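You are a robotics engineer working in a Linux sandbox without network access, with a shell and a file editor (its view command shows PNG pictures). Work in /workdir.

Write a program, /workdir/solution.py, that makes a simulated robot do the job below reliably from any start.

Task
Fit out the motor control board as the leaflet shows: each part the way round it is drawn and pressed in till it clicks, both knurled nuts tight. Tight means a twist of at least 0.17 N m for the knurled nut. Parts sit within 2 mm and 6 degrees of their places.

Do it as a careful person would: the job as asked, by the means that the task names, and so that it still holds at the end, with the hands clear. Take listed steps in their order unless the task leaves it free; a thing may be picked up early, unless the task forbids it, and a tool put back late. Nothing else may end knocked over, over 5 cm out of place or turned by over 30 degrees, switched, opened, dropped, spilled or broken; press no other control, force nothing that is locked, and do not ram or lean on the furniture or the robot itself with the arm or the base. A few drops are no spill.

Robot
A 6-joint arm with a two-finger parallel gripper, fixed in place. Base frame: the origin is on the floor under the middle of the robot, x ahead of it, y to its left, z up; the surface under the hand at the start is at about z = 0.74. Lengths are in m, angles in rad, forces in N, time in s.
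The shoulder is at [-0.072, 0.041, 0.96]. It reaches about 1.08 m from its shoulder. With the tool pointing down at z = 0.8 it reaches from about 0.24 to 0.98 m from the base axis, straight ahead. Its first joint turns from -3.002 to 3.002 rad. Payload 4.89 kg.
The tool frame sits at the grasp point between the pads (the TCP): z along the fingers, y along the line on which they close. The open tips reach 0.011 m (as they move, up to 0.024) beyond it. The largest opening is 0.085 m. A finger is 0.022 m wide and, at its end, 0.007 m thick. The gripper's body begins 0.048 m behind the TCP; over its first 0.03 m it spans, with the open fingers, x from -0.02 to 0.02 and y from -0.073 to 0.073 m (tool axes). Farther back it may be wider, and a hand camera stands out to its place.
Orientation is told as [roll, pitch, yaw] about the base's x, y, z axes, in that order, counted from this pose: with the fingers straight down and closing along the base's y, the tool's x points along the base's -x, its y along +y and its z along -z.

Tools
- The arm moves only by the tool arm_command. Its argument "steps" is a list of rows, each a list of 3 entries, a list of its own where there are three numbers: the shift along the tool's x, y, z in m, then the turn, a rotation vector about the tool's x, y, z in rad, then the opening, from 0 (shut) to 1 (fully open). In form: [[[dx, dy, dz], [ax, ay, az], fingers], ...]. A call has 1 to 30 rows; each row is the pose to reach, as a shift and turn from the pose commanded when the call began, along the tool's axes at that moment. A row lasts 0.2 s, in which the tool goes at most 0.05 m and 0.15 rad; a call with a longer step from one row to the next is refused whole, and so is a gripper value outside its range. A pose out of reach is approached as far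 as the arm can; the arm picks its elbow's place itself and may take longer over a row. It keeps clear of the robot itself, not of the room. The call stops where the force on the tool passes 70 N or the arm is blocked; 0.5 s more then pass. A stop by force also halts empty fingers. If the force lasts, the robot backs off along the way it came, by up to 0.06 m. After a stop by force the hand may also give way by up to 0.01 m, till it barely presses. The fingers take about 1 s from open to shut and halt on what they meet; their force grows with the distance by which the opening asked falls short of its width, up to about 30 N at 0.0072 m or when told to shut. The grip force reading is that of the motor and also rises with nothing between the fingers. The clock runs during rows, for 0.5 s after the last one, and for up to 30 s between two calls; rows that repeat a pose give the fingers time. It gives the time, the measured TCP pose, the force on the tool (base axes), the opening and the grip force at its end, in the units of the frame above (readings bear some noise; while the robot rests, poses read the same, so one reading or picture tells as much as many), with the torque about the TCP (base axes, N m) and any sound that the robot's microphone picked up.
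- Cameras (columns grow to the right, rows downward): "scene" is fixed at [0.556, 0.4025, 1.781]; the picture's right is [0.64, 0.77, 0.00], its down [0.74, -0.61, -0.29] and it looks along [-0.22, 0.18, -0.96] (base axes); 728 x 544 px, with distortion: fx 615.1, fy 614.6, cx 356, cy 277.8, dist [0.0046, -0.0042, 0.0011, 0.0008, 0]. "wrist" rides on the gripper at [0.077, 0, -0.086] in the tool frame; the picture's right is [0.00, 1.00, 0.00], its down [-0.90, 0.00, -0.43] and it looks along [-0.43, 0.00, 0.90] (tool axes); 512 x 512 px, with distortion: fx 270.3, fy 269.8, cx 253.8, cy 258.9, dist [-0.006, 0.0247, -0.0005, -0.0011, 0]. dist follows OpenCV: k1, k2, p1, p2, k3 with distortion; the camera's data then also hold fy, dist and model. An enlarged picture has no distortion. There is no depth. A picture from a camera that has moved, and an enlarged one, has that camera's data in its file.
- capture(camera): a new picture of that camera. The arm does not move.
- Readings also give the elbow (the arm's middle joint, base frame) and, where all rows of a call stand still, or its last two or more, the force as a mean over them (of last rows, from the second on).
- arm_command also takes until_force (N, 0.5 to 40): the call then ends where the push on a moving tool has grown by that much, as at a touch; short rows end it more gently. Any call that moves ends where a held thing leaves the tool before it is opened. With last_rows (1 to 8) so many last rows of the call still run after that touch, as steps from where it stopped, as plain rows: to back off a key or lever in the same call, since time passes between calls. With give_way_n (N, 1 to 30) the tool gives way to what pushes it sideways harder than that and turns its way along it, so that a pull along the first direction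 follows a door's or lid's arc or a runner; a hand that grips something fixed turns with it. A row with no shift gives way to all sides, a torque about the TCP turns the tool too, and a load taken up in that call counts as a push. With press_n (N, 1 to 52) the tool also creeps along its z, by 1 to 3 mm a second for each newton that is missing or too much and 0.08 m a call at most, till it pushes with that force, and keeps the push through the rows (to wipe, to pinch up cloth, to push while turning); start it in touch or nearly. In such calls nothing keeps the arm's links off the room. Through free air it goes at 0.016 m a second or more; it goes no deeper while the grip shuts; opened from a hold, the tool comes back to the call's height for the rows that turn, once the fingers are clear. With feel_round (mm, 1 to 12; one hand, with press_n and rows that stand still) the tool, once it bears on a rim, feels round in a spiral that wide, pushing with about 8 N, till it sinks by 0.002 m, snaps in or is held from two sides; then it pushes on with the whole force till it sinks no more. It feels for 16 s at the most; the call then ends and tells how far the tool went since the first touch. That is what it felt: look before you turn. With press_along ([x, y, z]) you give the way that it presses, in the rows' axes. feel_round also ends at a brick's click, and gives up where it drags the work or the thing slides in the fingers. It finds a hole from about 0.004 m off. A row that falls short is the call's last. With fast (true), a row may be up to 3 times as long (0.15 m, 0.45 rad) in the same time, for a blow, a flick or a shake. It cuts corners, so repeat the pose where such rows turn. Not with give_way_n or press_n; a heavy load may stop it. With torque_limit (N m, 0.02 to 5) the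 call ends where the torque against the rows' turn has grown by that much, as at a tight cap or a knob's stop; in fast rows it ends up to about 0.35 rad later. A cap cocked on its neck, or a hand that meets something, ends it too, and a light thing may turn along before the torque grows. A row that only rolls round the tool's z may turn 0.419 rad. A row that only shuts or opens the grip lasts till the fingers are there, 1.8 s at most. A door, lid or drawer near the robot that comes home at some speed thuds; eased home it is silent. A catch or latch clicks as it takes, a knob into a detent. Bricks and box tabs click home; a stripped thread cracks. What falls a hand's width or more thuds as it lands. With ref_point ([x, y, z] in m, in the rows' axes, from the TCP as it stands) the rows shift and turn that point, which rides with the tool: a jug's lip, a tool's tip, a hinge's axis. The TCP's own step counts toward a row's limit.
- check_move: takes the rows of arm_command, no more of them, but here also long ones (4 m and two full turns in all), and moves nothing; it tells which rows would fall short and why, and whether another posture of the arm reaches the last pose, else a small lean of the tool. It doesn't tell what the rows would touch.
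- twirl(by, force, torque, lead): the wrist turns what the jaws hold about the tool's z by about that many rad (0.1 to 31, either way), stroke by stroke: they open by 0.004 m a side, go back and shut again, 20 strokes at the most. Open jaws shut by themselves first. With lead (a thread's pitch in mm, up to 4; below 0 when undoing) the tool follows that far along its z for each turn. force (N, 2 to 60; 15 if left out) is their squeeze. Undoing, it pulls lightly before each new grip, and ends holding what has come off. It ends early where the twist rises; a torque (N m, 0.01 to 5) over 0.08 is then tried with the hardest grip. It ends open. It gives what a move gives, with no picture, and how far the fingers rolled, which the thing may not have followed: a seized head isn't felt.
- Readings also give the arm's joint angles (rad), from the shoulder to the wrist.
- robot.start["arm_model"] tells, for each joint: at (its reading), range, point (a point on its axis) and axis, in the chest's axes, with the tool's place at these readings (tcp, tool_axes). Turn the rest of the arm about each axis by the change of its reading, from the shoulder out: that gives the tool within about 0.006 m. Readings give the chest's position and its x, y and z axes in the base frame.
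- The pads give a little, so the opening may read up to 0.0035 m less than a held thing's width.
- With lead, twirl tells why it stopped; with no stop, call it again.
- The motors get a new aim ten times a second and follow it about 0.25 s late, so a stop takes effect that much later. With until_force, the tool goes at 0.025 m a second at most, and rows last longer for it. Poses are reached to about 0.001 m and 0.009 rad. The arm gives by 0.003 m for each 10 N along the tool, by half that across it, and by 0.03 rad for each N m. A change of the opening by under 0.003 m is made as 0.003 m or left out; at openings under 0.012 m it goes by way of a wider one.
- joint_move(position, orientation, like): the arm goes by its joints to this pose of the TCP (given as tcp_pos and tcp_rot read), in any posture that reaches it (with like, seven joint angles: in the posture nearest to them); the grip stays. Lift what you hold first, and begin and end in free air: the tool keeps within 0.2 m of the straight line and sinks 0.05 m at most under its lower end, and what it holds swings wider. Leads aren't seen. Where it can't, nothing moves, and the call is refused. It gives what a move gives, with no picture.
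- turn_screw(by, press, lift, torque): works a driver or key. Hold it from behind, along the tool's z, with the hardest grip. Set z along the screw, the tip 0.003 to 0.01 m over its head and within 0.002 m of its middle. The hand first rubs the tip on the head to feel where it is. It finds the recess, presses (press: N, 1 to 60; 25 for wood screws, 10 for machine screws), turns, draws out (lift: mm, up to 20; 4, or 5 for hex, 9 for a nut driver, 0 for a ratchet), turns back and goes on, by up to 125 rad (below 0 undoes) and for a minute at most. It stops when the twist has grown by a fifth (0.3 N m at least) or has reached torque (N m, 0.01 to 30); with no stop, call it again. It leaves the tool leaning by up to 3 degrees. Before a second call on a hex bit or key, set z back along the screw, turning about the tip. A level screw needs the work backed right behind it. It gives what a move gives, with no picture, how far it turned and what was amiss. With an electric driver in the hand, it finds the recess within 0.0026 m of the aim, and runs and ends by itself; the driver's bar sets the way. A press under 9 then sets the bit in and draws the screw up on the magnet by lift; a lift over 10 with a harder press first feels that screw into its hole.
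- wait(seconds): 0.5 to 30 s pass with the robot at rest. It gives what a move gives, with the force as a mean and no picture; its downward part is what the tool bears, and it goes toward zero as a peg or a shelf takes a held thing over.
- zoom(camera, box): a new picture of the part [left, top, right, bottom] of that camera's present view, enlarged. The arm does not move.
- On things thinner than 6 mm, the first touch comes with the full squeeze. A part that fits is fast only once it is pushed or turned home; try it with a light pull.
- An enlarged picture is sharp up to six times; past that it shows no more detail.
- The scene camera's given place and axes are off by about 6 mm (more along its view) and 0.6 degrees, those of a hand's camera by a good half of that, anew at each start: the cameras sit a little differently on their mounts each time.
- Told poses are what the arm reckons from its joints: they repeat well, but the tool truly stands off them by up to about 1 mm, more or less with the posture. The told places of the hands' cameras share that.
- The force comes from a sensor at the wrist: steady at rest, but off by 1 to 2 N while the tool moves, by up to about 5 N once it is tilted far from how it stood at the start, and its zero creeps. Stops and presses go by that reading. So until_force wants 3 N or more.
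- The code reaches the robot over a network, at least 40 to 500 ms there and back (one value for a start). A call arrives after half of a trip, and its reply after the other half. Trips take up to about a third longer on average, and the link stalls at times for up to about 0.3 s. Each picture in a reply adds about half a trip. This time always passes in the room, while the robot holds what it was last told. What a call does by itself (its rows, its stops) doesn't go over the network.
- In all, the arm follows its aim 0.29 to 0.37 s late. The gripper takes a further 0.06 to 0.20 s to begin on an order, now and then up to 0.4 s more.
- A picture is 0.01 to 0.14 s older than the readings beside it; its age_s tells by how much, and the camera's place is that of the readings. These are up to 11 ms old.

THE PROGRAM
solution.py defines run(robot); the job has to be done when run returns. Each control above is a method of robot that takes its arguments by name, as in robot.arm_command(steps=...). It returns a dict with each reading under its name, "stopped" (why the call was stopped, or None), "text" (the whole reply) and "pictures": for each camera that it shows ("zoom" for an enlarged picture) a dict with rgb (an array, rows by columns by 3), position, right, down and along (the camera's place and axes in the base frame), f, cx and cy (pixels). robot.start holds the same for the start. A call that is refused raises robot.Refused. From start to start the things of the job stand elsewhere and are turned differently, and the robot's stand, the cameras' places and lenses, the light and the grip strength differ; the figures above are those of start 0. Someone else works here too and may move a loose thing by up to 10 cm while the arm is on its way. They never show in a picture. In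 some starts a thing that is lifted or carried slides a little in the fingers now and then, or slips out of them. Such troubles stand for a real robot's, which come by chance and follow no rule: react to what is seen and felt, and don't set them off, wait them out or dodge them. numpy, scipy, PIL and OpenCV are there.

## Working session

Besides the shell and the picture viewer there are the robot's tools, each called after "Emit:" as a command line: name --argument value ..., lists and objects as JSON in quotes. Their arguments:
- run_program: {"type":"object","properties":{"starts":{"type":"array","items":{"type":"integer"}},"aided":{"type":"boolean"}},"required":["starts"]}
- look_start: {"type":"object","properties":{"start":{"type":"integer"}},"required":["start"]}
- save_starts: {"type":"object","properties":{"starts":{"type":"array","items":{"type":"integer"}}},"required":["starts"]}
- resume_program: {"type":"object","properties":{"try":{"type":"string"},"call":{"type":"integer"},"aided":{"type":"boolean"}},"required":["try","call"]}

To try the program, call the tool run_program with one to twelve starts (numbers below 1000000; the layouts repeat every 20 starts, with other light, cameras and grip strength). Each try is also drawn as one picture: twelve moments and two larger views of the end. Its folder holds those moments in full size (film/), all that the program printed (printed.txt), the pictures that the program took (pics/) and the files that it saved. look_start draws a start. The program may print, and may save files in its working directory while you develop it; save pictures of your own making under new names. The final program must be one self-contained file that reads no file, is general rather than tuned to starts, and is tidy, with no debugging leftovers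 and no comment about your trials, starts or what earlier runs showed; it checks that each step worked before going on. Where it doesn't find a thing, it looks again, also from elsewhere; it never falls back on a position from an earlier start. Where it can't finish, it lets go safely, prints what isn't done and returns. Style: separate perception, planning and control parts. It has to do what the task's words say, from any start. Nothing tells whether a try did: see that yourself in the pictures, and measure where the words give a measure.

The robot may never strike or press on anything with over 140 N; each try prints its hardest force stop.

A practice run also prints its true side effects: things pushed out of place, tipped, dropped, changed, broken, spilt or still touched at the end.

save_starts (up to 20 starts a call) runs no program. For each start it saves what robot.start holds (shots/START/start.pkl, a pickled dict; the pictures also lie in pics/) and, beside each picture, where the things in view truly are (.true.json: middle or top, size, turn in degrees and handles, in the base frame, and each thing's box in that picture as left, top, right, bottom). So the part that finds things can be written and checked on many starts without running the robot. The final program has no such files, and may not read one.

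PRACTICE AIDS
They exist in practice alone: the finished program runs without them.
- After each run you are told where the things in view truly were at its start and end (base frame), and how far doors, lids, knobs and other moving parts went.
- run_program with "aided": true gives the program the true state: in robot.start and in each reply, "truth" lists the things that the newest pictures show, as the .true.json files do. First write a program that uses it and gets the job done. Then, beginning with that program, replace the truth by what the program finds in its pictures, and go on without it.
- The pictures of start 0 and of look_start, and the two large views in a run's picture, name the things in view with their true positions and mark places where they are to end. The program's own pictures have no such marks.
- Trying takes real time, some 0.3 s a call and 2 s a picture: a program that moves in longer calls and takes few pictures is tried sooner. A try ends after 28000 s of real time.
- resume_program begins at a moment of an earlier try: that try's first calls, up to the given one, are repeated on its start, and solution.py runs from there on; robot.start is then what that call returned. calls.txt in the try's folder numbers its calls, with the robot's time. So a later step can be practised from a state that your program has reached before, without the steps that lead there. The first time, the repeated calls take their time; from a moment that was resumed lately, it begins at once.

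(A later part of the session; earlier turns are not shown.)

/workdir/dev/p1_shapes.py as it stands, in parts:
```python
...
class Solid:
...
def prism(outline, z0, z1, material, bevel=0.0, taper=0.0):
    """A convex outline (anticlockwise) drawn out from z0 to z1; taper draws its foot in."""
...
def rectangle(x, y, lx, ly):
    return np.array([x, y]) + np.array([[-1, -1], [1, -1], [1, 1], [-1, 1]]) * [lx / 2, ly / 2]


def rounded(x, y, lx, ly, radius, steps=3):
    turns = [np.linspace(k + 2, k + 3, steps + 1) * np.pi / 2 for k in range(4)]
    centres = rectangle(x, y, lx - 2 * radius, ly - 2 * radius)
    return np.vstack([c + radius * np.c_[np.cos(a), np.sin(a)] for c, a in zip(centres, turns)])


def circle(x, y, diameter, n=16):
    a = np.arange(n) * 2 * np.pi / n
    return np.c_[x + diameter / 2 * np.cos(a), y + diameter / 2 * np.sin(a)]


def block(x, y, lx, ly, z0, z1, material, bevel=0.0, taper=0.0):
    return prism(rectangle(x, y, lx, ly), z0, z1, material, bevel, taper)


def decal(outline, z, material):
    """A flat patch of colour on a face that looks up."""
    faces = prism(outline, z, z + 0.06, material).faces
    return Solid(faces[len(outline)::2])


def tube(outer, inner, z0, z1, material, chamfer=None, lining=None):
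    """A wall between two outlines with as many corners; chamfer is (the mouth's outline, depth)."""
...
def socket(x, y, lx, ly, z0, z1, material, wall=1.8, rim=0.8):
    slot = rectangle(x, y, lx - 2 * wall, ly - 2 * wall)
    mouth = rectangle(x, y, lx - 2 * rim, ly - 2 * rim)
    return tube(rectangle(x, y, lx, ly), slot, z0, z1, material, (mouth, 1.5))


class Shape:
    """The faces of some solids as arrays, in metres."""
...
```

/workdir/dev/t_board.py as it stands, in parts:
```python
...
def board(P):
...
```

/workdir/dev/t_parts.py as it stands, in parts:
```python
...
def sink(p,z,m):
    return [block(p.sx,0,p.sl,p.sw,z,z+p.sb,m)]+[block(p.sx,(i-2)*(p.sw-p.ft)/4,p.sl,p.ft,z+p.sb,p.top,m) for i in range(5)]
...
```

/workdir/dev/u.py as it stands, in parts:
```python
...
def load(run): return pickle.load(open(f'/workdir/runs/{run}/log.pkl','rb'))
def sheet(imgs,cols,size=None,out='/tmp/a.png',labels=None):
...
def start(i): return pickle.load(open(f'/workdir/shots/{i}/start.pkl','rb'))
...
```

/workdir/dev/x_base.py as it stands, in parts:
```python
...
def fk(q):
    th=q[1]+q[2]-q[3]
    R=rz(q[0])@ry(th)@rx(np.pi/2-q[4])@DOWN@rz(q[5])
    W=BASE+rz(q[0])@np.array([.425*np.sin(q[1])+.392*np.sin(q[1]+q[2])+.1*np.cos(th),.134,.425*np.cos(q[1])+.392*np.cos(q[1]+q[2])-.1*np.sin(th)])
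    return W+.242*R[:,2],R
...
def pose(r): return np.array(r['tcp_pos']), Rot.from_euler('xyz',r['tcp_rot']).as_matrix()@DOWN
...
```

View /tmp/a.png

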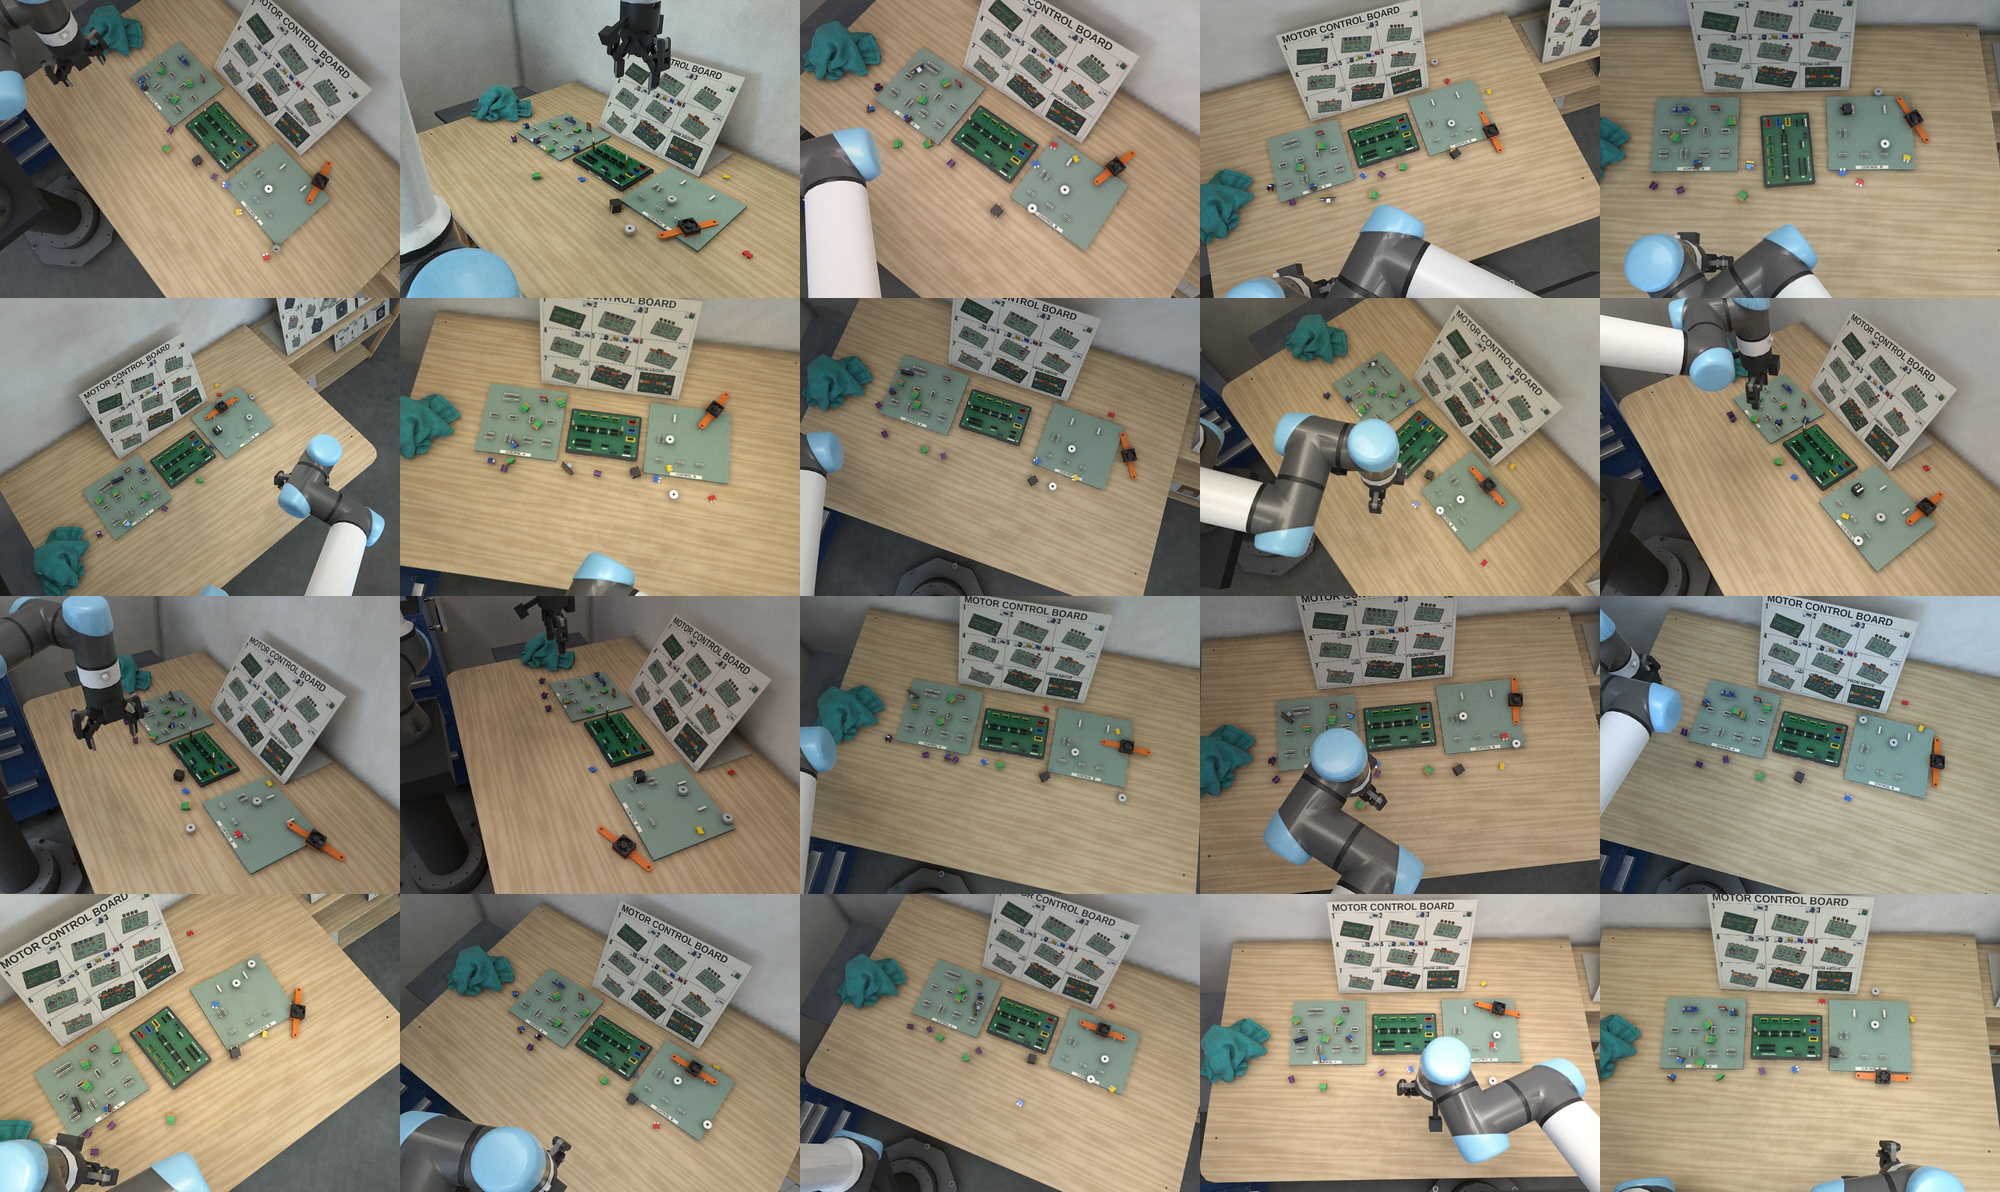

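```bash
cd /workdir/dev; python3 -c "
from u import *
r=pickle.load(open('parts.pkl','rb'))
for k,v in r.items(): print(k,{a:round(float(b),2) for a,b in v[0].items()})
P,st=pickle.load(open('board2.pkl','rb')); print({a:round(float(b),2) for a,b in P.items()})
im=[]
for run in ('006_start6','006_start9','006_start11','008_start16'):
    L=load(run)
    for l in L:
        if isinstance(l['tag'],dict) and ('nut' in l['tag']['name'] or 'bridge' in l['tag']['name']): im.append(l['pic']['rgb']); print(run,l['tag'])
    for l in L:
        if isinstance(l['tag'],str) and ('nut' in l['tag'] or 'bridge' in l['tag']): im.append(l['pic']['rgb']); print(run,l['tag'])
sheet(im[:20],5,380)
"; grep -h nut /workdir/runs/*/printed.txt | sort | uniq | head; grep -l nut /workdir/shots/*/pics/*.true.json | head -20
```

```text
motor driver {'hw': 2.48, 'hh': 2.46, 'pin': 6.04, 'hl': 20.25, 't': 1.65, 'L': 20.25, 'W': 15.29, 'tx': -7.6, 'tl': 4.79, 'tw': 8.01, 'tz': 8.44, 'sx': 1.48, 'sl': 11.98, 'sw': 11.99, 'sb': 2.83, 'ft': 1.29, 'top': 15.89}
processor card {'hw': 2.66, 'hh': 2.46, 'pin': 5.88, 'hl': 43.19, 't': 1.6, 'L': 43.35, 'W': 17.8, 'tx': -17.87, 'tl': 9.49, 'tw': 8.14, 'tz': 7.81, 'sx': 1.46, 'sl': 11.85, 'sw': 11.91, 'sb': 2.79, 'ft': 1.26, 'top': 15.82, 'cx': 15.28, 'cl': 4.9, 'cz': 5.82}
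terminal block {'by': 0.04, 'L': 20.97, 'W': 12.96, 'H': 15.05, 'bev': 0.5, 'oy': 4.33, 'ol': 20.86, 'ow': 4.48, 'top': 18.91, 'pl': 18.07, 'pw': 6.43, 'pin': 7.02, 'ch': 1.26, 'tp': 0.71, 'sp': 5.01, 'sy': -1.91, 'sd': 3.56}
flat fuse {'L': 18.82, 'W': 4.58, 'H': 10.95, 'bev': 0.4, 'cl': 18.76, 'cw': 5.71, 'top': 12.96, 'bx': 4.58, 'bl': 5.28, 'bw': 0.69, 'pin': 6.49}
relay {'L': 26.01, 'W': 25.84, 'H': 23.87, 'bev': 0.8, 'sy': -8.48, 'sl': 22.21, 'sw': 5.16, 'bx': 4.99, 'bl': 6.29, 'bw': 0.81, 'pin': 7.49}
radio card {'hy': -1.04, 'hl': 21.97, 'hw': 2.45, 'hh': 3.06, 'by': 0.88, 'L': 21.88, 't': 1.65, 'top': 30.01, 'sw': 3.59, 'sl': 15.89, 's0': 5.83, 's1': 21.98}
fan bridge {'B': 40.99, 'hx': 70.0, 'w': 17.99, 't': 4.41, 'r': 7.59, 'hd': 7.27, 'br': 0.25, 'F': 40.05, 'fr': 0.37, 'top': 16.37}
{'zc': 6.17, 'zp': 12.15, 'h': 8.7, 'ht': 8.71, 'hf': 8.68, 'hr': 8.7, 'px': 196.0, 'py': 124.0, 'x0': -68.0, 'pitch': 32.0, 'ty': 44.01, 'dy': 6.0, 'drow': 12.7, 'dl': 23.07, 'w': 5.07, 'tl': 22.28, 'tw': 10.71, 'cx': -56.0, 'cy': -37.99, 'cl': 46.67, 'crow': 15.18, 'rx': 8.0, 'ry': -38.0, 'rl': 23.07, 'kx': 72.0, 'ky': -40.99, 'krow': 15.99, 'kl': 20.45, 'fx': 78.0, 'fy': -8.01, 'fp': 27.0, 'fl': 18.64, 'wall': 1.86, 'rim': 0.86, 'twall': 1.85, 'pl': -90.0, 'pr': 50.0, 'pyy': 6.0, 'zs': 44.37, 'zt': 62.22, 'pd': 8.96, 'td': 6.03, 'fpl': 26.15, 'fpw': 14.22, 'mx': -14.72, 'ml': 3.69, 'mw': 8.1, 'oy': 9.5, 'ol': 21.13, 'ow': 3.04, 'cmx': -28.02, 'rmy': -8.07, 'rml': 16.17, 'rmw': 4.19, 'kmy': -17.52, 'kml': 24.2, 'sx': 93.0, 'sy': 57.0, 'sd': 4.64, 'capx': 28.0, 'capp': 12.02, 'capy': -54.02, 'capd': 7.99, 'caph': 10.58}
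006_start6 {'name': 'fan bridge', 'centre': [0.757, 0.12, 0.758], 'size': [0.156, 0.042, 0.016], 'yaw': -31.0, 'tilt': 7, 'foot_top_z': [0.74, 0.776]}
006_start6 {'name': 'fan bridge', 'centre': [0.757, 0.12, 0.758], 'size': [0.156, 0.042, 0.016], 'yaw': -31.0, 'tilt': 7, 'foot_top_z': [0.74, 0.776]}
006_start6 {'name': 'fan bridge', 'centre': [0.757, 0.12, 0.758], 'size': [0.156, 0.042, 0.016], 'yaw': -31.0, 'tilt': 7, 'foot_top_z': [0.74, 0.776]}
006_start6 {'name': 'fan bridge', 'centre': [0.757, 0.12, 0.758], 'size': [0.156, 0.042, 0.016], 'yaw': -31.0, 'tilt': 7, 'foot_top_z': [0.74, 0.776]}
006_start6 {'name': 'fan bridge', 'centre': [0.757, 0.12, 0.758], 'size': [0.156, 0.042, 0.016], 'yaw': -31.0, 'tilt': 7, 'foot_top_z': [0.74, 0.776]}
006_start6 {'name': 'fan bridge', 'centre': [0.757, 0.12, 0.758], 'size': [0.156, 0.042, 0.016], 'yaw': -31.0, 'tilt': 7, 'foot_top_z': [0.74, 0.776]}
006_start6 {'name': 'fan bridge', 'centre': [0.757, 0.12, 0.758], 'size': [0.156, 0.042, 0.016], 'yaw': -31.0, 'tilt': 7, 'foot_top_z': [0.74, 0.776]}
006_start9 {'name': 'fan bridge', 'centre': [0.954, 0.206, 0.755], 'size': [0.156, 0.042, 0.016], 'yaw': -131.0, 'tilt': 5, 'foot_top_z': [0.74, 0.77]}
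006_start9 {'name': 'fan bridge', 'centre': [0.954, 0.206, 0.755], 'size': [0.156, 0.042, 0.016], 'yaw': -131.0, 'tilt': 5, 'foot_top_z': [0.74, 0.77]}
006_start9 {'name': 'fan bridge', 'centre': [0.954, 0.206, 0.755], 'size': [0.156, 0.042, 0.016], 'yaw': -131.0, 'tilt': 5, 'foot_top_z': [0.74, 0.77]}
006_start11 {'name': 'fan bridge', 'centre': [0.489, -0.557, 0.748], 'size': [0.156, 0.042, 0.016], 'yaw': 113.0, 'tilt': 0, 'foot_top_z': [0.74, 0.756]}
006_start11 {'name': 'fan bridge', 'centre': [0.489, -0.557, 0.748], 'size': [0.156, 0.042, 0.016], 'yaw': 113.0, 'tilt': 0, 'foot_top_z': [0.74, 0.756]}
006_start11 {'name': 'fan bridge', 'centre': [0.489, -0.557, 0.748], 'size': [0.156, 0.042, 0.016], 'yaw': 113.0, 'tilt': 0, 'foot_top_z': [0.74, 0.756]}
006_start11 {'name': 'fan bridge', 'centre': [0.489, -0.557, 0.748], 'size': [0.156, 0.042, 0.016], 'yaw': 113.0, 'tilt': 0, 'foot_top_z': [0.74, 0.756]}
006_start11 {'name': 'fan bridge', 'centre': [0.489, -0.557, 0.748], 'size': [0.156, 0.042, 0.016], 'yaw': 113.0, 'tilt': 0, 'foot_top_z': [0.74, 0.756]}
006_start11 {'name': 'fan bridge', 'centre': [0.489, -0.557, 0.748], 'size': [0.156, 0.042, 0.016], 'yaw': 113.0, 'tilt': 0, 'foot_top_z': [0.74, 0.756]}
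006_start11 {'name': 'fan bridge', 'centre': [0.489, -0.557, 0.748], 'size': [0.156, 0.042, 0.016], 'yaw': 113.0, 'tilt': 0, 'foot_top_z': [0.74, 0.756]}
008_start16 {'name': 'fan bridge', 'centre': [0.56, 0.814, 0.763], 'size': [0.156, 0.042, 0.016], 'yaw': 0.0, 'tilt': 0, 'foot_top_z': [0.755, 0.771]}
008_start16 {'name': 'fan bridge', 'centre': [0.56, 0.814, 0.763], 'size': [0.156, 0.042, 0.016], 'yaw': 0.0, 'tilt': 0, 'foot_top_z': [0.755, 0.771]}
008_start16 {'name': 'fan bridge', 'centre': [0.56, 0.814, 0.763], 'size': [0.156, 0.042, 0.016], 'yaw': 0.0, 'tilt': 0, 'foot_top_z': [0.755, 0.771]}
008_start16 {'name': 'fan bridge', 'centre': [0.56, 0.814, 0.763], 'size': [0.156, 0.042, 0.016], 'yaw': 0.0, 'tilt': 0, 'foot_top_z': [0.755, 0.771]}
008_start16 {'name': 'fan bridge', 'centre': [0.56, 0.814, 0.763], 'size': [0.156, 0.042, 0.016], 'yaw': 0.0, 'tilt': 0, 'foot_top_z': [0.755, 0.771]}
008_start16 {'name': 'fan bridge', 'centre': [0.56, 0.814, 0.763], 'size': [0.156, 0.042, 0.016], 'yaw': 0.0, 'tilt': 0, 'foot_top_z': [0.755, 0.771]}
008_start16 {'name': 'fan bridge', 'centre': [0.56, 0.814, 0.763], 'size': [0.156, 0.042, 0.016], 'yaw': 0.0, 'tilt': 0, 'foot_top_z': [0.755, 0.771]}
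008_start16 {'name': 'fan bridge', 'centre': [0.56, 0.814, 0.763], 'size': [0.156, 0.042, 0.016], 'yaw': 0.0, 'tilt': 0, 'foot_top_z': [0.755, 0.771]}
008_start16 {'name': 'fan bridge', 'centre': [0.56, 0.814, 0.763], 'size': [0.156, 0.042, 0.016], 'yaw': 0.0, 'tilt': 0, 'foot_top_z': [0.755, 0.771]}
008_start16 {'name': 'fan bridge', 'centre': [0.56, 0.814, 0.763], 'size': [0.156, 0.042, 0.016], 'yaw': 0.0, 'tilt': 0, 'foot_top_z': [0.755, 0.771]}
008_start16 {'name': 'fan bridge', 'centre': [0.56, 0.814, 0.763], 'size': [0.156, 0.042, 0.016], 'yaw': 0.0, 'tilt': 0, 'foot_top_z': [0.755, 0.771]}
008_start16 {'name': 'fan bridge', 'centre': [0.56, 0.814, 0.763], 'size': [0.156, 0.042, 0.016], 'yaw': 0.0, 'tilt': 0, 'foot_top_z': [0.755, 0.771]}
```

View /tmp/a.png

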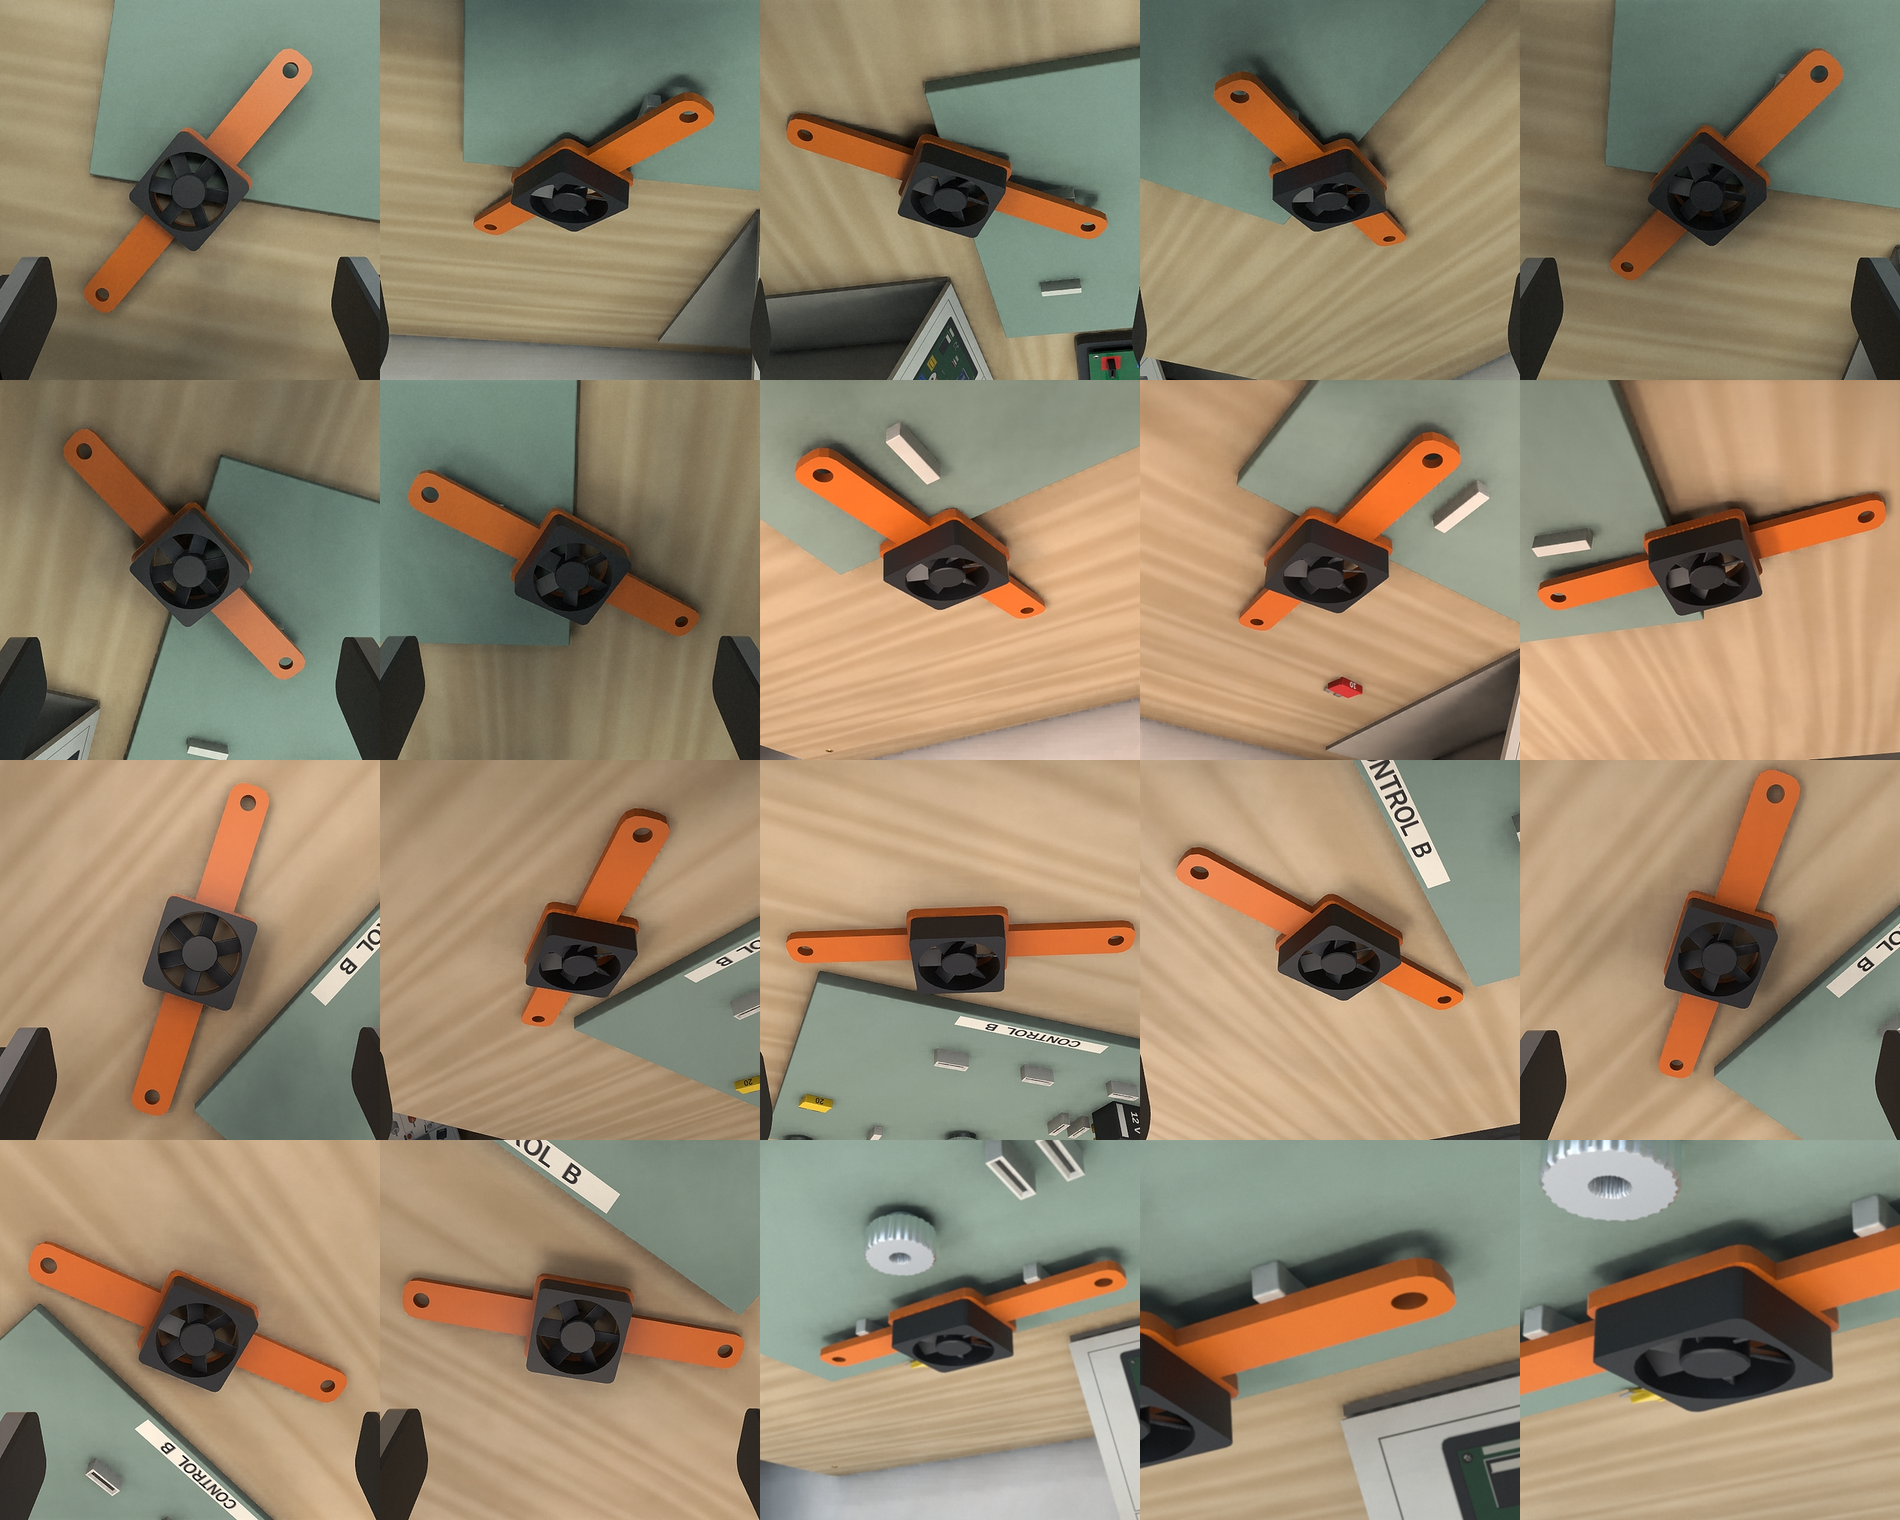

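```bash
cd /workdir/dev
cat > p2_models.py <<'EOF'


def unbounded(solid):
    return Solid(solid.faces)


def unseen(solid):
    return Solid([], solid.bounds)


def pin_row(count, y):
    pins = [unbounded(block((i - (count - 1) / 2) * 2.54, y, 0.64, 0.64, -6, 0, GOLD)) for i in range(count)]
    return pins + [unseen(block(0, y, count * 2.54 - 1.9, 0.64, -6, 0, GOLD))]


def plug_in_card(count, rows, width, colour, sink_colour):
    """Two pin headers under a small circuit board that carries a heat sink."""
    length = count * 2.54
    solids = [block(0, 0, length, width, 2.5, 4.1, colour, 0.2), unseen(block(1.5, 0, 12, 12, 4.1, 15.9, sink_colour)),
              unbounded(block(1.5, 0, 12, 12, 4.1, 6.9, sink_colour))]
    solids += [unbounded(block(1.5, (i - 2) * 2.68, 12, 1.28, 6.9, 15.9, sink_colour)) for i in range(5)]
    for y in (-rows / 2, rows / 2):
        solids += [block(0, y, length, 2.54, 0, 2.5, BLACK)] + pin_row(count, y)
    return solids


def driver_solids():
    return plug_in_card(8, 12.7, 15.3, PURPLE, BLUE) + [block(-7.6, 0, 4.8, 8, 4.1, 8.45, WHITE, 0.4)]


def processor_solids():
    return plug_in_card(17, 15.2, 17.8, NAVY, METAL) + [
        block(-17.9, 0, 9.5, 8.1, 4.1, 7.8, METAL, 0.7), block(15.3, 0, 5, 5, 4.1, 5.8, BLACK)]


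def terminal_solids():
    solids = [block(0, 0, 21, 13, 0, 15, GREEN, 0.5), block(0, 4.3, 21, 4.4, 15, 19, ORANGE, 0.5),
              block(0, 0, 18, 6.4, -5.75, 0, GREEN), block(0, 0, 18, 6.4, -7, -5.75, GREEN, taper=0.7)]
    return solids + [decal(circle((i - 1.5) * 5, -1.9, 3.5, 8), 15, METAL) for i in range(4)]


def radio_solids():
    return pin_row(8, 0) + [block(0, 0, 22, 2.5, 0, 3, BLACK), block(0, 1.9, 22, 1.65, 3, 30, RED, 0.2),
                            block(0, -0.72, 15.9, 3.6, 5.8, 22, METAL, 0.4)]


def relay_solids():
    blades = [block(x, y, 6.3, 0.8, -7.5, 0, GOLD) for x in (-5, 5) for y in (-8, 8)]
    return blades + [block(0, 0, 26, 26, 0, 24, BLACK, 0.8), decal(rectangle(0, -8.5, 22.2, 5.2), 24, WHITE)]


def fuse_solids(colour):
    blades = [block(x, 0, 5.3, 0.7, -6.5, 0, METAL) for x in (-4.6, 4.6)]
    return blades + [block(0, 0, 18.9, 4.6, 0, 11, colour, 0.4), block(0, 0, 18.9, 5.7, 11, 13, colour, 0.4)]


def bridge_solids():
    solids = [prism(rounded(0, 0, 42, 42, 4), 0, 4, ORANGE), prism(rounded(0, 0, 40, 40, 3), 4, 16, BLACK)]
    around = (np.arange(16) + 8.5) * np.pi / 8
    for side in (-1, 1):
        end = rounded(side * 70, 0, 16, 18, 7)
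        inboard = side * end[:, 0] < 70
        end[inboard] = rounded(side * 70, 0, 16, 18, 0.05)[inboard]
        hole = np.c_[side * 70 + 3.6 * np.cos(around), 3.6 * np.sin(around)]
        solids += [block(side * 41.5, 0, 41, 18, 0, 4, ORANGE), tube(end, hole, 0, 4, ORANGE)]
    return solids


def nut_solids():
    return [tube(circle(0, 0, 24, 24), circle(0, 0, 6.5, 24), 0, 14, METAL)]


PCB_TOP, SOCKET_HEIGHT, MAT_TOP = 13.4, 8.7, 8.0
SEAT, SHOULDER, POST_TOP = PCB_TOP + SOCKET_HEIGHT, PCB_TOP + 32.2, PCB_TOP + 50
COLUMNS = (-68, -36, -4, 28)
POSTS = ((-90, 6), (50, 6))
FUSE_PADS = ((YELLOW, -8), (SKY, 19), (RED, 46))


def sockets(x, y, length, width, rows, z, material, turned=False):
    """One socket, or two that lie the given distance apart."""
    places = [(x + d, y, width, length) if turned else (x, y + d, length, width) for d in {-rows / 2, rows / 2}]
    return [socket(*place, z, z + SOCKET_HEIGHT, material, 1.86, 0.86) for place in places]


def board_solids():
    z = PCB_TOP
    solids = [prism(rounded(0, 0, 210, 140, 7), 0, 7.5, BLACK), block(0, 0, 196, 124, z - 1.6, z, PCB)]
    solids += sockets(-56, -38, 46.7, 5.1, 15.2, z, BLACK) + sockets(8, -38, 23.1, 5.1, 0, z, BLACK)
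    solids += sockets(72, -41, 20.45, 5.1, 16, z, BLACK)
    marks = [(-84, -38, 3.7, 8.1, WHITE), (8, -46, 16.2, 4.2, WHITE), (72, -58.5, 24.2, 4.2, WHITE)]
    for x in COLUMNS:
        solids += sockets(x, 6, 23.1, 5.1, 12.7, z, BLACK) + sockets(x, 44, 22.3, 10.7, 0, z, GREEN)
        marks += [(x - 14.7, 6, 3.7, 8.1, WHITE), (x, 53.5, 21.1, 3, ORANGE)]
    for colour, y in FUSE_PADS:
        solids += sockets(78, y, 18.6, 5.1, 0, z, BLACK)
        marks.append((78, y, 26.1, 14.2, colour))
    solids += [decal(rectangle(*mark[:4]), z, mark[4]) for mark in marks]
    for post in POSTS:
        solids += [prism(circle(*post, 9, 12), z, SHOULDER, GOLD), prism(circle(*post, 6, 12), SHOULDER, POST_TOP, METAL)]
    solids += [prism(circle(x, y, 4.7, 8), z, z + 1, METAL) for x in (-93, 93) for y in (-57, 57)]
    return solids + [prism(circle(x, -54, 8, 12), z, z + 10.6, BLACK) for x in (28, 40)]


def mat_solids():
    return [block(0, 0, 240, 220, 0, MAT_TOP, MAT), decal(rectangle(0, -103, 90, 9), MAT_TOP, WHITE)]


def left_mat_solids():
    solids = mat_solids() + sockets(-45, 68.4, 46.7, 5.1, 15.2, MAT_TOP, WHITE)
    for i in range(4):
        solids += sockets(56 * i - 84, 4.4, 22.3, 10.7, 0, MAT_TOP, WHITE, i == 2)
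        solids += sockets(56 * i - 84, -62, 23.1, 5.1, 12.7, MAT_TOP, WHITE, i == 1)
    return solids + sockets(55, 67, 23.1, 5.1, 0, MAT_TOP, WHITE)


def right_mat_solids():
    solids = mat_solids() + sockets(-78, -5, 20.45, 5.1, 16, MAT_TOP, WHITE, True)
    for i in range(3):
        solids += sockets(57.5 * i - 79.5, -68, 18.6, 5.1, 0, MAT_TOP, WHITE)
    return solids + [block(x, 66, 6, 24, MAT_TOP, MAT_TOP + 7, WHITE) for x in (-45, 45)]


def finger_tip(gap):
    """How far the finger tips reach beyond the TCP at this opening."""
    return np.sqrt(0.0575 ** 2 - (gap / 2 - 0.0057) ** 2) - 0.0333


def pads_shape(gap):
    """The two finger pads as they look, in the tool's frame."""
    middle = finger_tip(gap) / MM - 18.7
    outline = rounded(0, middle, 22, 37.4, 4.7)
    outline[:8] = rounded(0, middle, 22, 37.4, 0.05)[:8]
    solids = []
    for side in (-1, 1):
        for near, far, material in ((0, 1.55, BLACK), (1.55, 6.6, PAD)):
            layer = prism(outline, *sorted(side * (gap / MM / 2 + d) for d in (near, far)), material)
            solids.append(Solid([(q[:, [0, 2, 1]] * [1, -1, 1], m, bevel) for q, m, bevel in layer.faces]))
    return Shape(solids)


@dataclass
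class Grip:
    """A block of a part (mm) that the jaws can squeeze along one of the part's axes."""
    axis: int
    low: tuple
    high: tuple
    cost: float = 0.0


@dataclass(eq=False)
class Kind:
    """rests: the ways in which it can be set down, as (direction of down, turns left till upright).

    twins: turns after which it is the same again. lean: how far the hand may lean while fitting it.
    """
    name: str
    shape: Shape
    grips: tuple = ()
    rests: tuple = (((0, 0, -1), 0),)
    twins: tuple = (np.eye(4),)
    lean: float = 25 * DEG


def all_round(low, high, top=None):
    return Grip(0, low, high), Grip(1, low, high), Grip(2, (*low[:2], top[0]), (*high[:2], top[1]), 3)


def card_kind(name, solids, length, width):
    side = np.arctan2(width / 2 - 6, 11.8)
    grips = (Grip(1, (-4.5, -6, 4.1), (7.5, 6, 15.9)), Grip(0, (-4.5, -6, 4.1), (7.5, 6, 15.9), 0.6),
             Grip(0, (length[0], -width / 2, 1), (length[1], width / 2, 4.1), 0.3),
             Grip(1, (length[0], -width / 2, 0), (length[1], width / 2, 4.1), 0.8),
             Grip(2, (-4.5, -6, -6), (7.5, 6, 15.9), 3))
    rests = (((0, 0, -1), 0), *(((0, s * np.cos(side), np.sin(side)), 1) for s in (-1, 1)), ((0, 0, 1), 2))
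    return Kind(name, Shape(solids), grips, rests)


HALF_TURN = (np.eye(4), pose(rot(EZ * np.pi)))
BLOCK_RESTS = (((0, 0, -1), 0), ((0, -1, 0), 1), ((0, 1, 0), 1), ((-1, 0, 0), 1), ((1, 0, 0), 1))

DRIVER = card_kind("motor driver", driver_solids(), (-10.15, 10.15), 15.3)
PROCESSOR = card_kind("processor card", processor_solids(), (-22.6, 21.6), 17.8)
TERMINAL = Kind("terminal block", Shape(terminal_solids()), all_round((-10.5, -6.5, 0), (10.5, 6.5, 15), (-7, 19)),
                BLOCK_RESTS)
RELAY = Kind("relay", Shape(relay_solids()), all_round((-13, -13, 0), (13, 13, 24), (-7.5, 24)), BLOCK_RESTS)
RADIO = Kind("radio card", Shape(radio_solids()),
             (Grip(1, (-8, -2.5, 5.8), (8, 2.7, 22)), Grip(0, (-11, 1, 3), (11, 2.7, 30), 1)),
             (((0, -1, 0), 0), ((0, 1, 0), 0)), lean=60 * DEG)
FUSES = [Kind(f"{name} fuse", Shape(fuse_solids(colour)),
              (Grip(0, (-9.45, -2.3, 0), (9.45, 2.3, 13)), Grip(1, (-9.45, -2.85, 7), (9.45, 2.85, 13), 0.3),
               Grip(2, (-7.2, -0.4, -6.5), (7.2, 0.4, 13), 3)),
              (((0, -1, 0.05), 0), ((0, 1, 0.05), 0)), HALF_TURN, 60 * DEG)
         for name, (colour, _) in zip(("yellow", "blue", "red"), FUSE_PADS)]
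BRIDGE = Kind("fan bridge", Shape(bridge_solids()),
              (Grip(1, (-17, -20, 4), (17, 20, 16)), Grip(0, (-20, -17, 4), (20, 17, 16), 0.5)), twins=HALF_TURN)
NUT = Kind("knurled nut", Shape(nut_solids()), (Grip(1, (-2, -12, 0), (2, 12, 14)),),
           twins=tuple(pose(rot(EZ * a)) for a in np.arange(24) * 15 * DEG), lean=2 * DEG)
BOARD = Kind("board", Shape(board_solids()))
MATS = Kind("left mat", Shape(left_mat_solids())), Kind("right mat", Shape(right_mat_solids()))

# The leaflet's steps in their order: each part with its place on the board. The models above
# are built the way round in which the leaflet draws them.
STEPS = [[(kind, pose(p=np.array(place) * MM)) for kind, place in step] for step in (
    [(DRIVER, (x, 6, SEAT)) for x in COLUMNS],
    [(TERMINAL, (x, 44, SEAT)) for x in COLUMNS],
    [(RADIO, (8, -38, SEAT)), (PROCESSOR, (-56, -38, SEAT))],
    [(kind, (78, y, SEAT)) for kind, (_, y) in zip(FUSES, FUSE_PADS)] + [(RELAY, (72, -41, SEAT))],
    [(BRIDGE, (-20, 6, SHOULDER))],
    [(NUT, (*post, SHOULDER + 4)) for post in POSTS])]
PLACES = [place for step in STEPS for place in step]
PART_KINDS = list(dict.fromkeys(kind for kind, _ in PLACES))
EOF
python3 - <<'EOF'
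import sys; sys.path.insert(0,'/workdir/dev')
from u import *
from x_base import *
np.set_printoptions(precision=4,suppress=True,linewidth=160)
for i in range(20):
    s=start(i); p,R=pose(s); w=s['pictures']['wrist']; q=np.array(s['joint angles'])[[0,1,3,4,5,6]]
    C=R.T@np.c_[w['right'],w['down'],w['along']]
    print(i,fk(q)[0]-p,R.T@(w['position']-p),C[:,2],q, s['chest position'],w['f'],s['pictures']['scene']['f'])
EOF
```

```text
0 [ 0.0003  0.0002 -0.0004] [ 0.0775 -0.0004 -0.0868] [-0.4312  0.0008  0.9022] [ 1.269 -0.117  1.847  1.73   1.569  1.269] [-0.0001, -0.0001, 0.9597] 270.3 615.1
1 [ 0.     -0.0005  0.0006] [ 0.0767  0.0005 -0.087 ] [-0.4291  0.001   0.9033] [0.099 0.017 1.691 1.709 1.571 0.099] [0.0, 0.0, 0.96] 270.3 658.2
2 [0.0006 0.0002 0.0009] [ 0.0773 -0.0004 -0.0872] [-0.4315 -0.0015  0.9022] [0.927 0.213 1.581 1.796 1.571 0.927] [0.0, -0.0001, 0.96] 270.3 717.4
3 [-0.0002 -0.0001 -0.0001] [ 0.0781  0.0002 -0.0857] [-0.4302 -0.0011  0.9027] [0.789 0.162 1.585 1.747 1.571 0.789] [0.0002, 0.0, 0.9599] 270.3 600.8
4 [ 0.0001 -0.0005  0.0004] [ 0.0772 -0.0005 -0.0875] [-0.4299  0.0012  0.9029] [0.635 0.253 1.705 1.96  1.571 0.635] [0.0, 0.0, 0.96] 270.3 739.8
5 [-0.0004 -0.0003  0.0001] [ 0.0773 -0.0007 -0.0872] [-0.4314 -0.0012  0.9022] [-0.44  -0.002  2.004  2.     1.571 -0.44 ] [-0.0001, 0.0001, 0.9601] 270.3 701.0
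6 [0.0003 0.0002 0.0007] [ 0.0763 -0.0005 -0.0871] [-0.4316  0.0012  0.9021] [1.22  0.115 1.745 1.861 1.571 1.223] [-0.0001, -0.0001, 0.96] 270.3 739.8
7 [-0.      0.0006 -0.0002] [ 0.0776 -0.0003 -0.0868] [-0.4314 -0.0001  0.9022] [0.496 0.264 1.656 1.92  1.571 0.494] [-0.0001, -0.0001, 0.96] 270.3 649.7
8 [-0.0005  0.0002  0.0001] [ 0.077  -0.0006 -0.0867] [-0.4305 -0.0003  0.9026] [-0.096  0.073  1.74   1.812  1.571 -0.096] [-0.0, 0.0002, 0.9601] 270.3 607.3
9 [0.0004 0.0003 0.0006] [ 0.0763 -0.0002 -0.0867] [-0.4321 -0.0007  0.9018] [0.445 0.131 1.855 1.986 1.571 0.445] [-0.0001, -0.0001, 0.9599] 270.3 628.3
10 [-0.0003  0.0004  0.0005] [ 0.0763 -0.0004 -0.0873] [-0.428  -0.0005  0.9038] [0.593 0.089 1.777 1.866 1.571 0.593] [-0.0, 0.0001, 0.96] 270.3 672.4
11 [-0.     -0.0008  0.0003] [ 0.0776  0.0005 -0.087 ] [-0.4308 -0.0007  0.9024] [-0.442 -0.079  1.988  1.911  1.573 -0.443] [-0.0, 0.0001, 0.9601] 270.3 637.3
12 [ 0.0004  0.0004 -0.0002] [ 0.0775  0.0008 -0.0871] [-0.4316  0.0018  0.9021] [1.141 0.152 1.672 1.822 1.573 1.141] [-0.0, -0.0001, 0.9599] 270.3 660.9
13 [0.     0.0001 0.0003] [ 0.0772 -0.0007 -0.0872] [-0.4308  0.0006  0.9025] [ 0.138 -0.11   1.941  1.831  1.571  0.138] [0.0002, -0.0, 0.9602] 270.3 694.0
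14 [-0.0007  0.0001 -0.0001] [ 0.0766  0.0007 -0.0868] [-0.4314  0.0001  0.9022] [1.566 0.302 1.58  1.883 1.571 1.566] [0.0, -0.0001, 0.96] 270.3 651.9
15 [0.0002 0.     0.0004] [ 0.0768 -0.0008 -0.0871] [-0.4305 -0.001   0.9025] [ 0.67  -0.061  1.794  1.735  1.571  0.67 ] [0.0001, 0.0, 0.96] 270.3 698.1
16 [ 0.0001 -0.0002 -0.0007] [ 0.077   0.0006 -0.0871] [-0.4326 -0.0003  0.9016] [ 0.414 -0.026  1.819  1.791  1.571  0.414] [0.0, -0.0001, 0.9598] 270.3 624.4
17 [-0.0002  0.0002 -0.0004] [ 0.0775 -0.0001 -0.0869] [-0.4288 -0.0002  0.9034] [-0.654 -0.019  1.782  1.761  1.573 -0.656] [-0.0001, -0.0, 0.9601] 270.3 616.4
18 [0.0003 0.0005 0.0004] [ 0.0771 -0.0004 -0.0869] [-0.4311  0.      0.9023] [ 0.407 -0.087  2.033  1.946  1.571  0.405] [0.0001, -0.0001, 0.9601] 270.3 623.8
19 [-0.0003  0.0006  0.0001] [ 0.0766 -0.0008 -0.0873] [-0.4315  0.0012  0.9021] [0.173 0.04  1.864 1.904 1.571 0.173] [-0.0001, -0.0001, 0.96] 270.3 667.4
```

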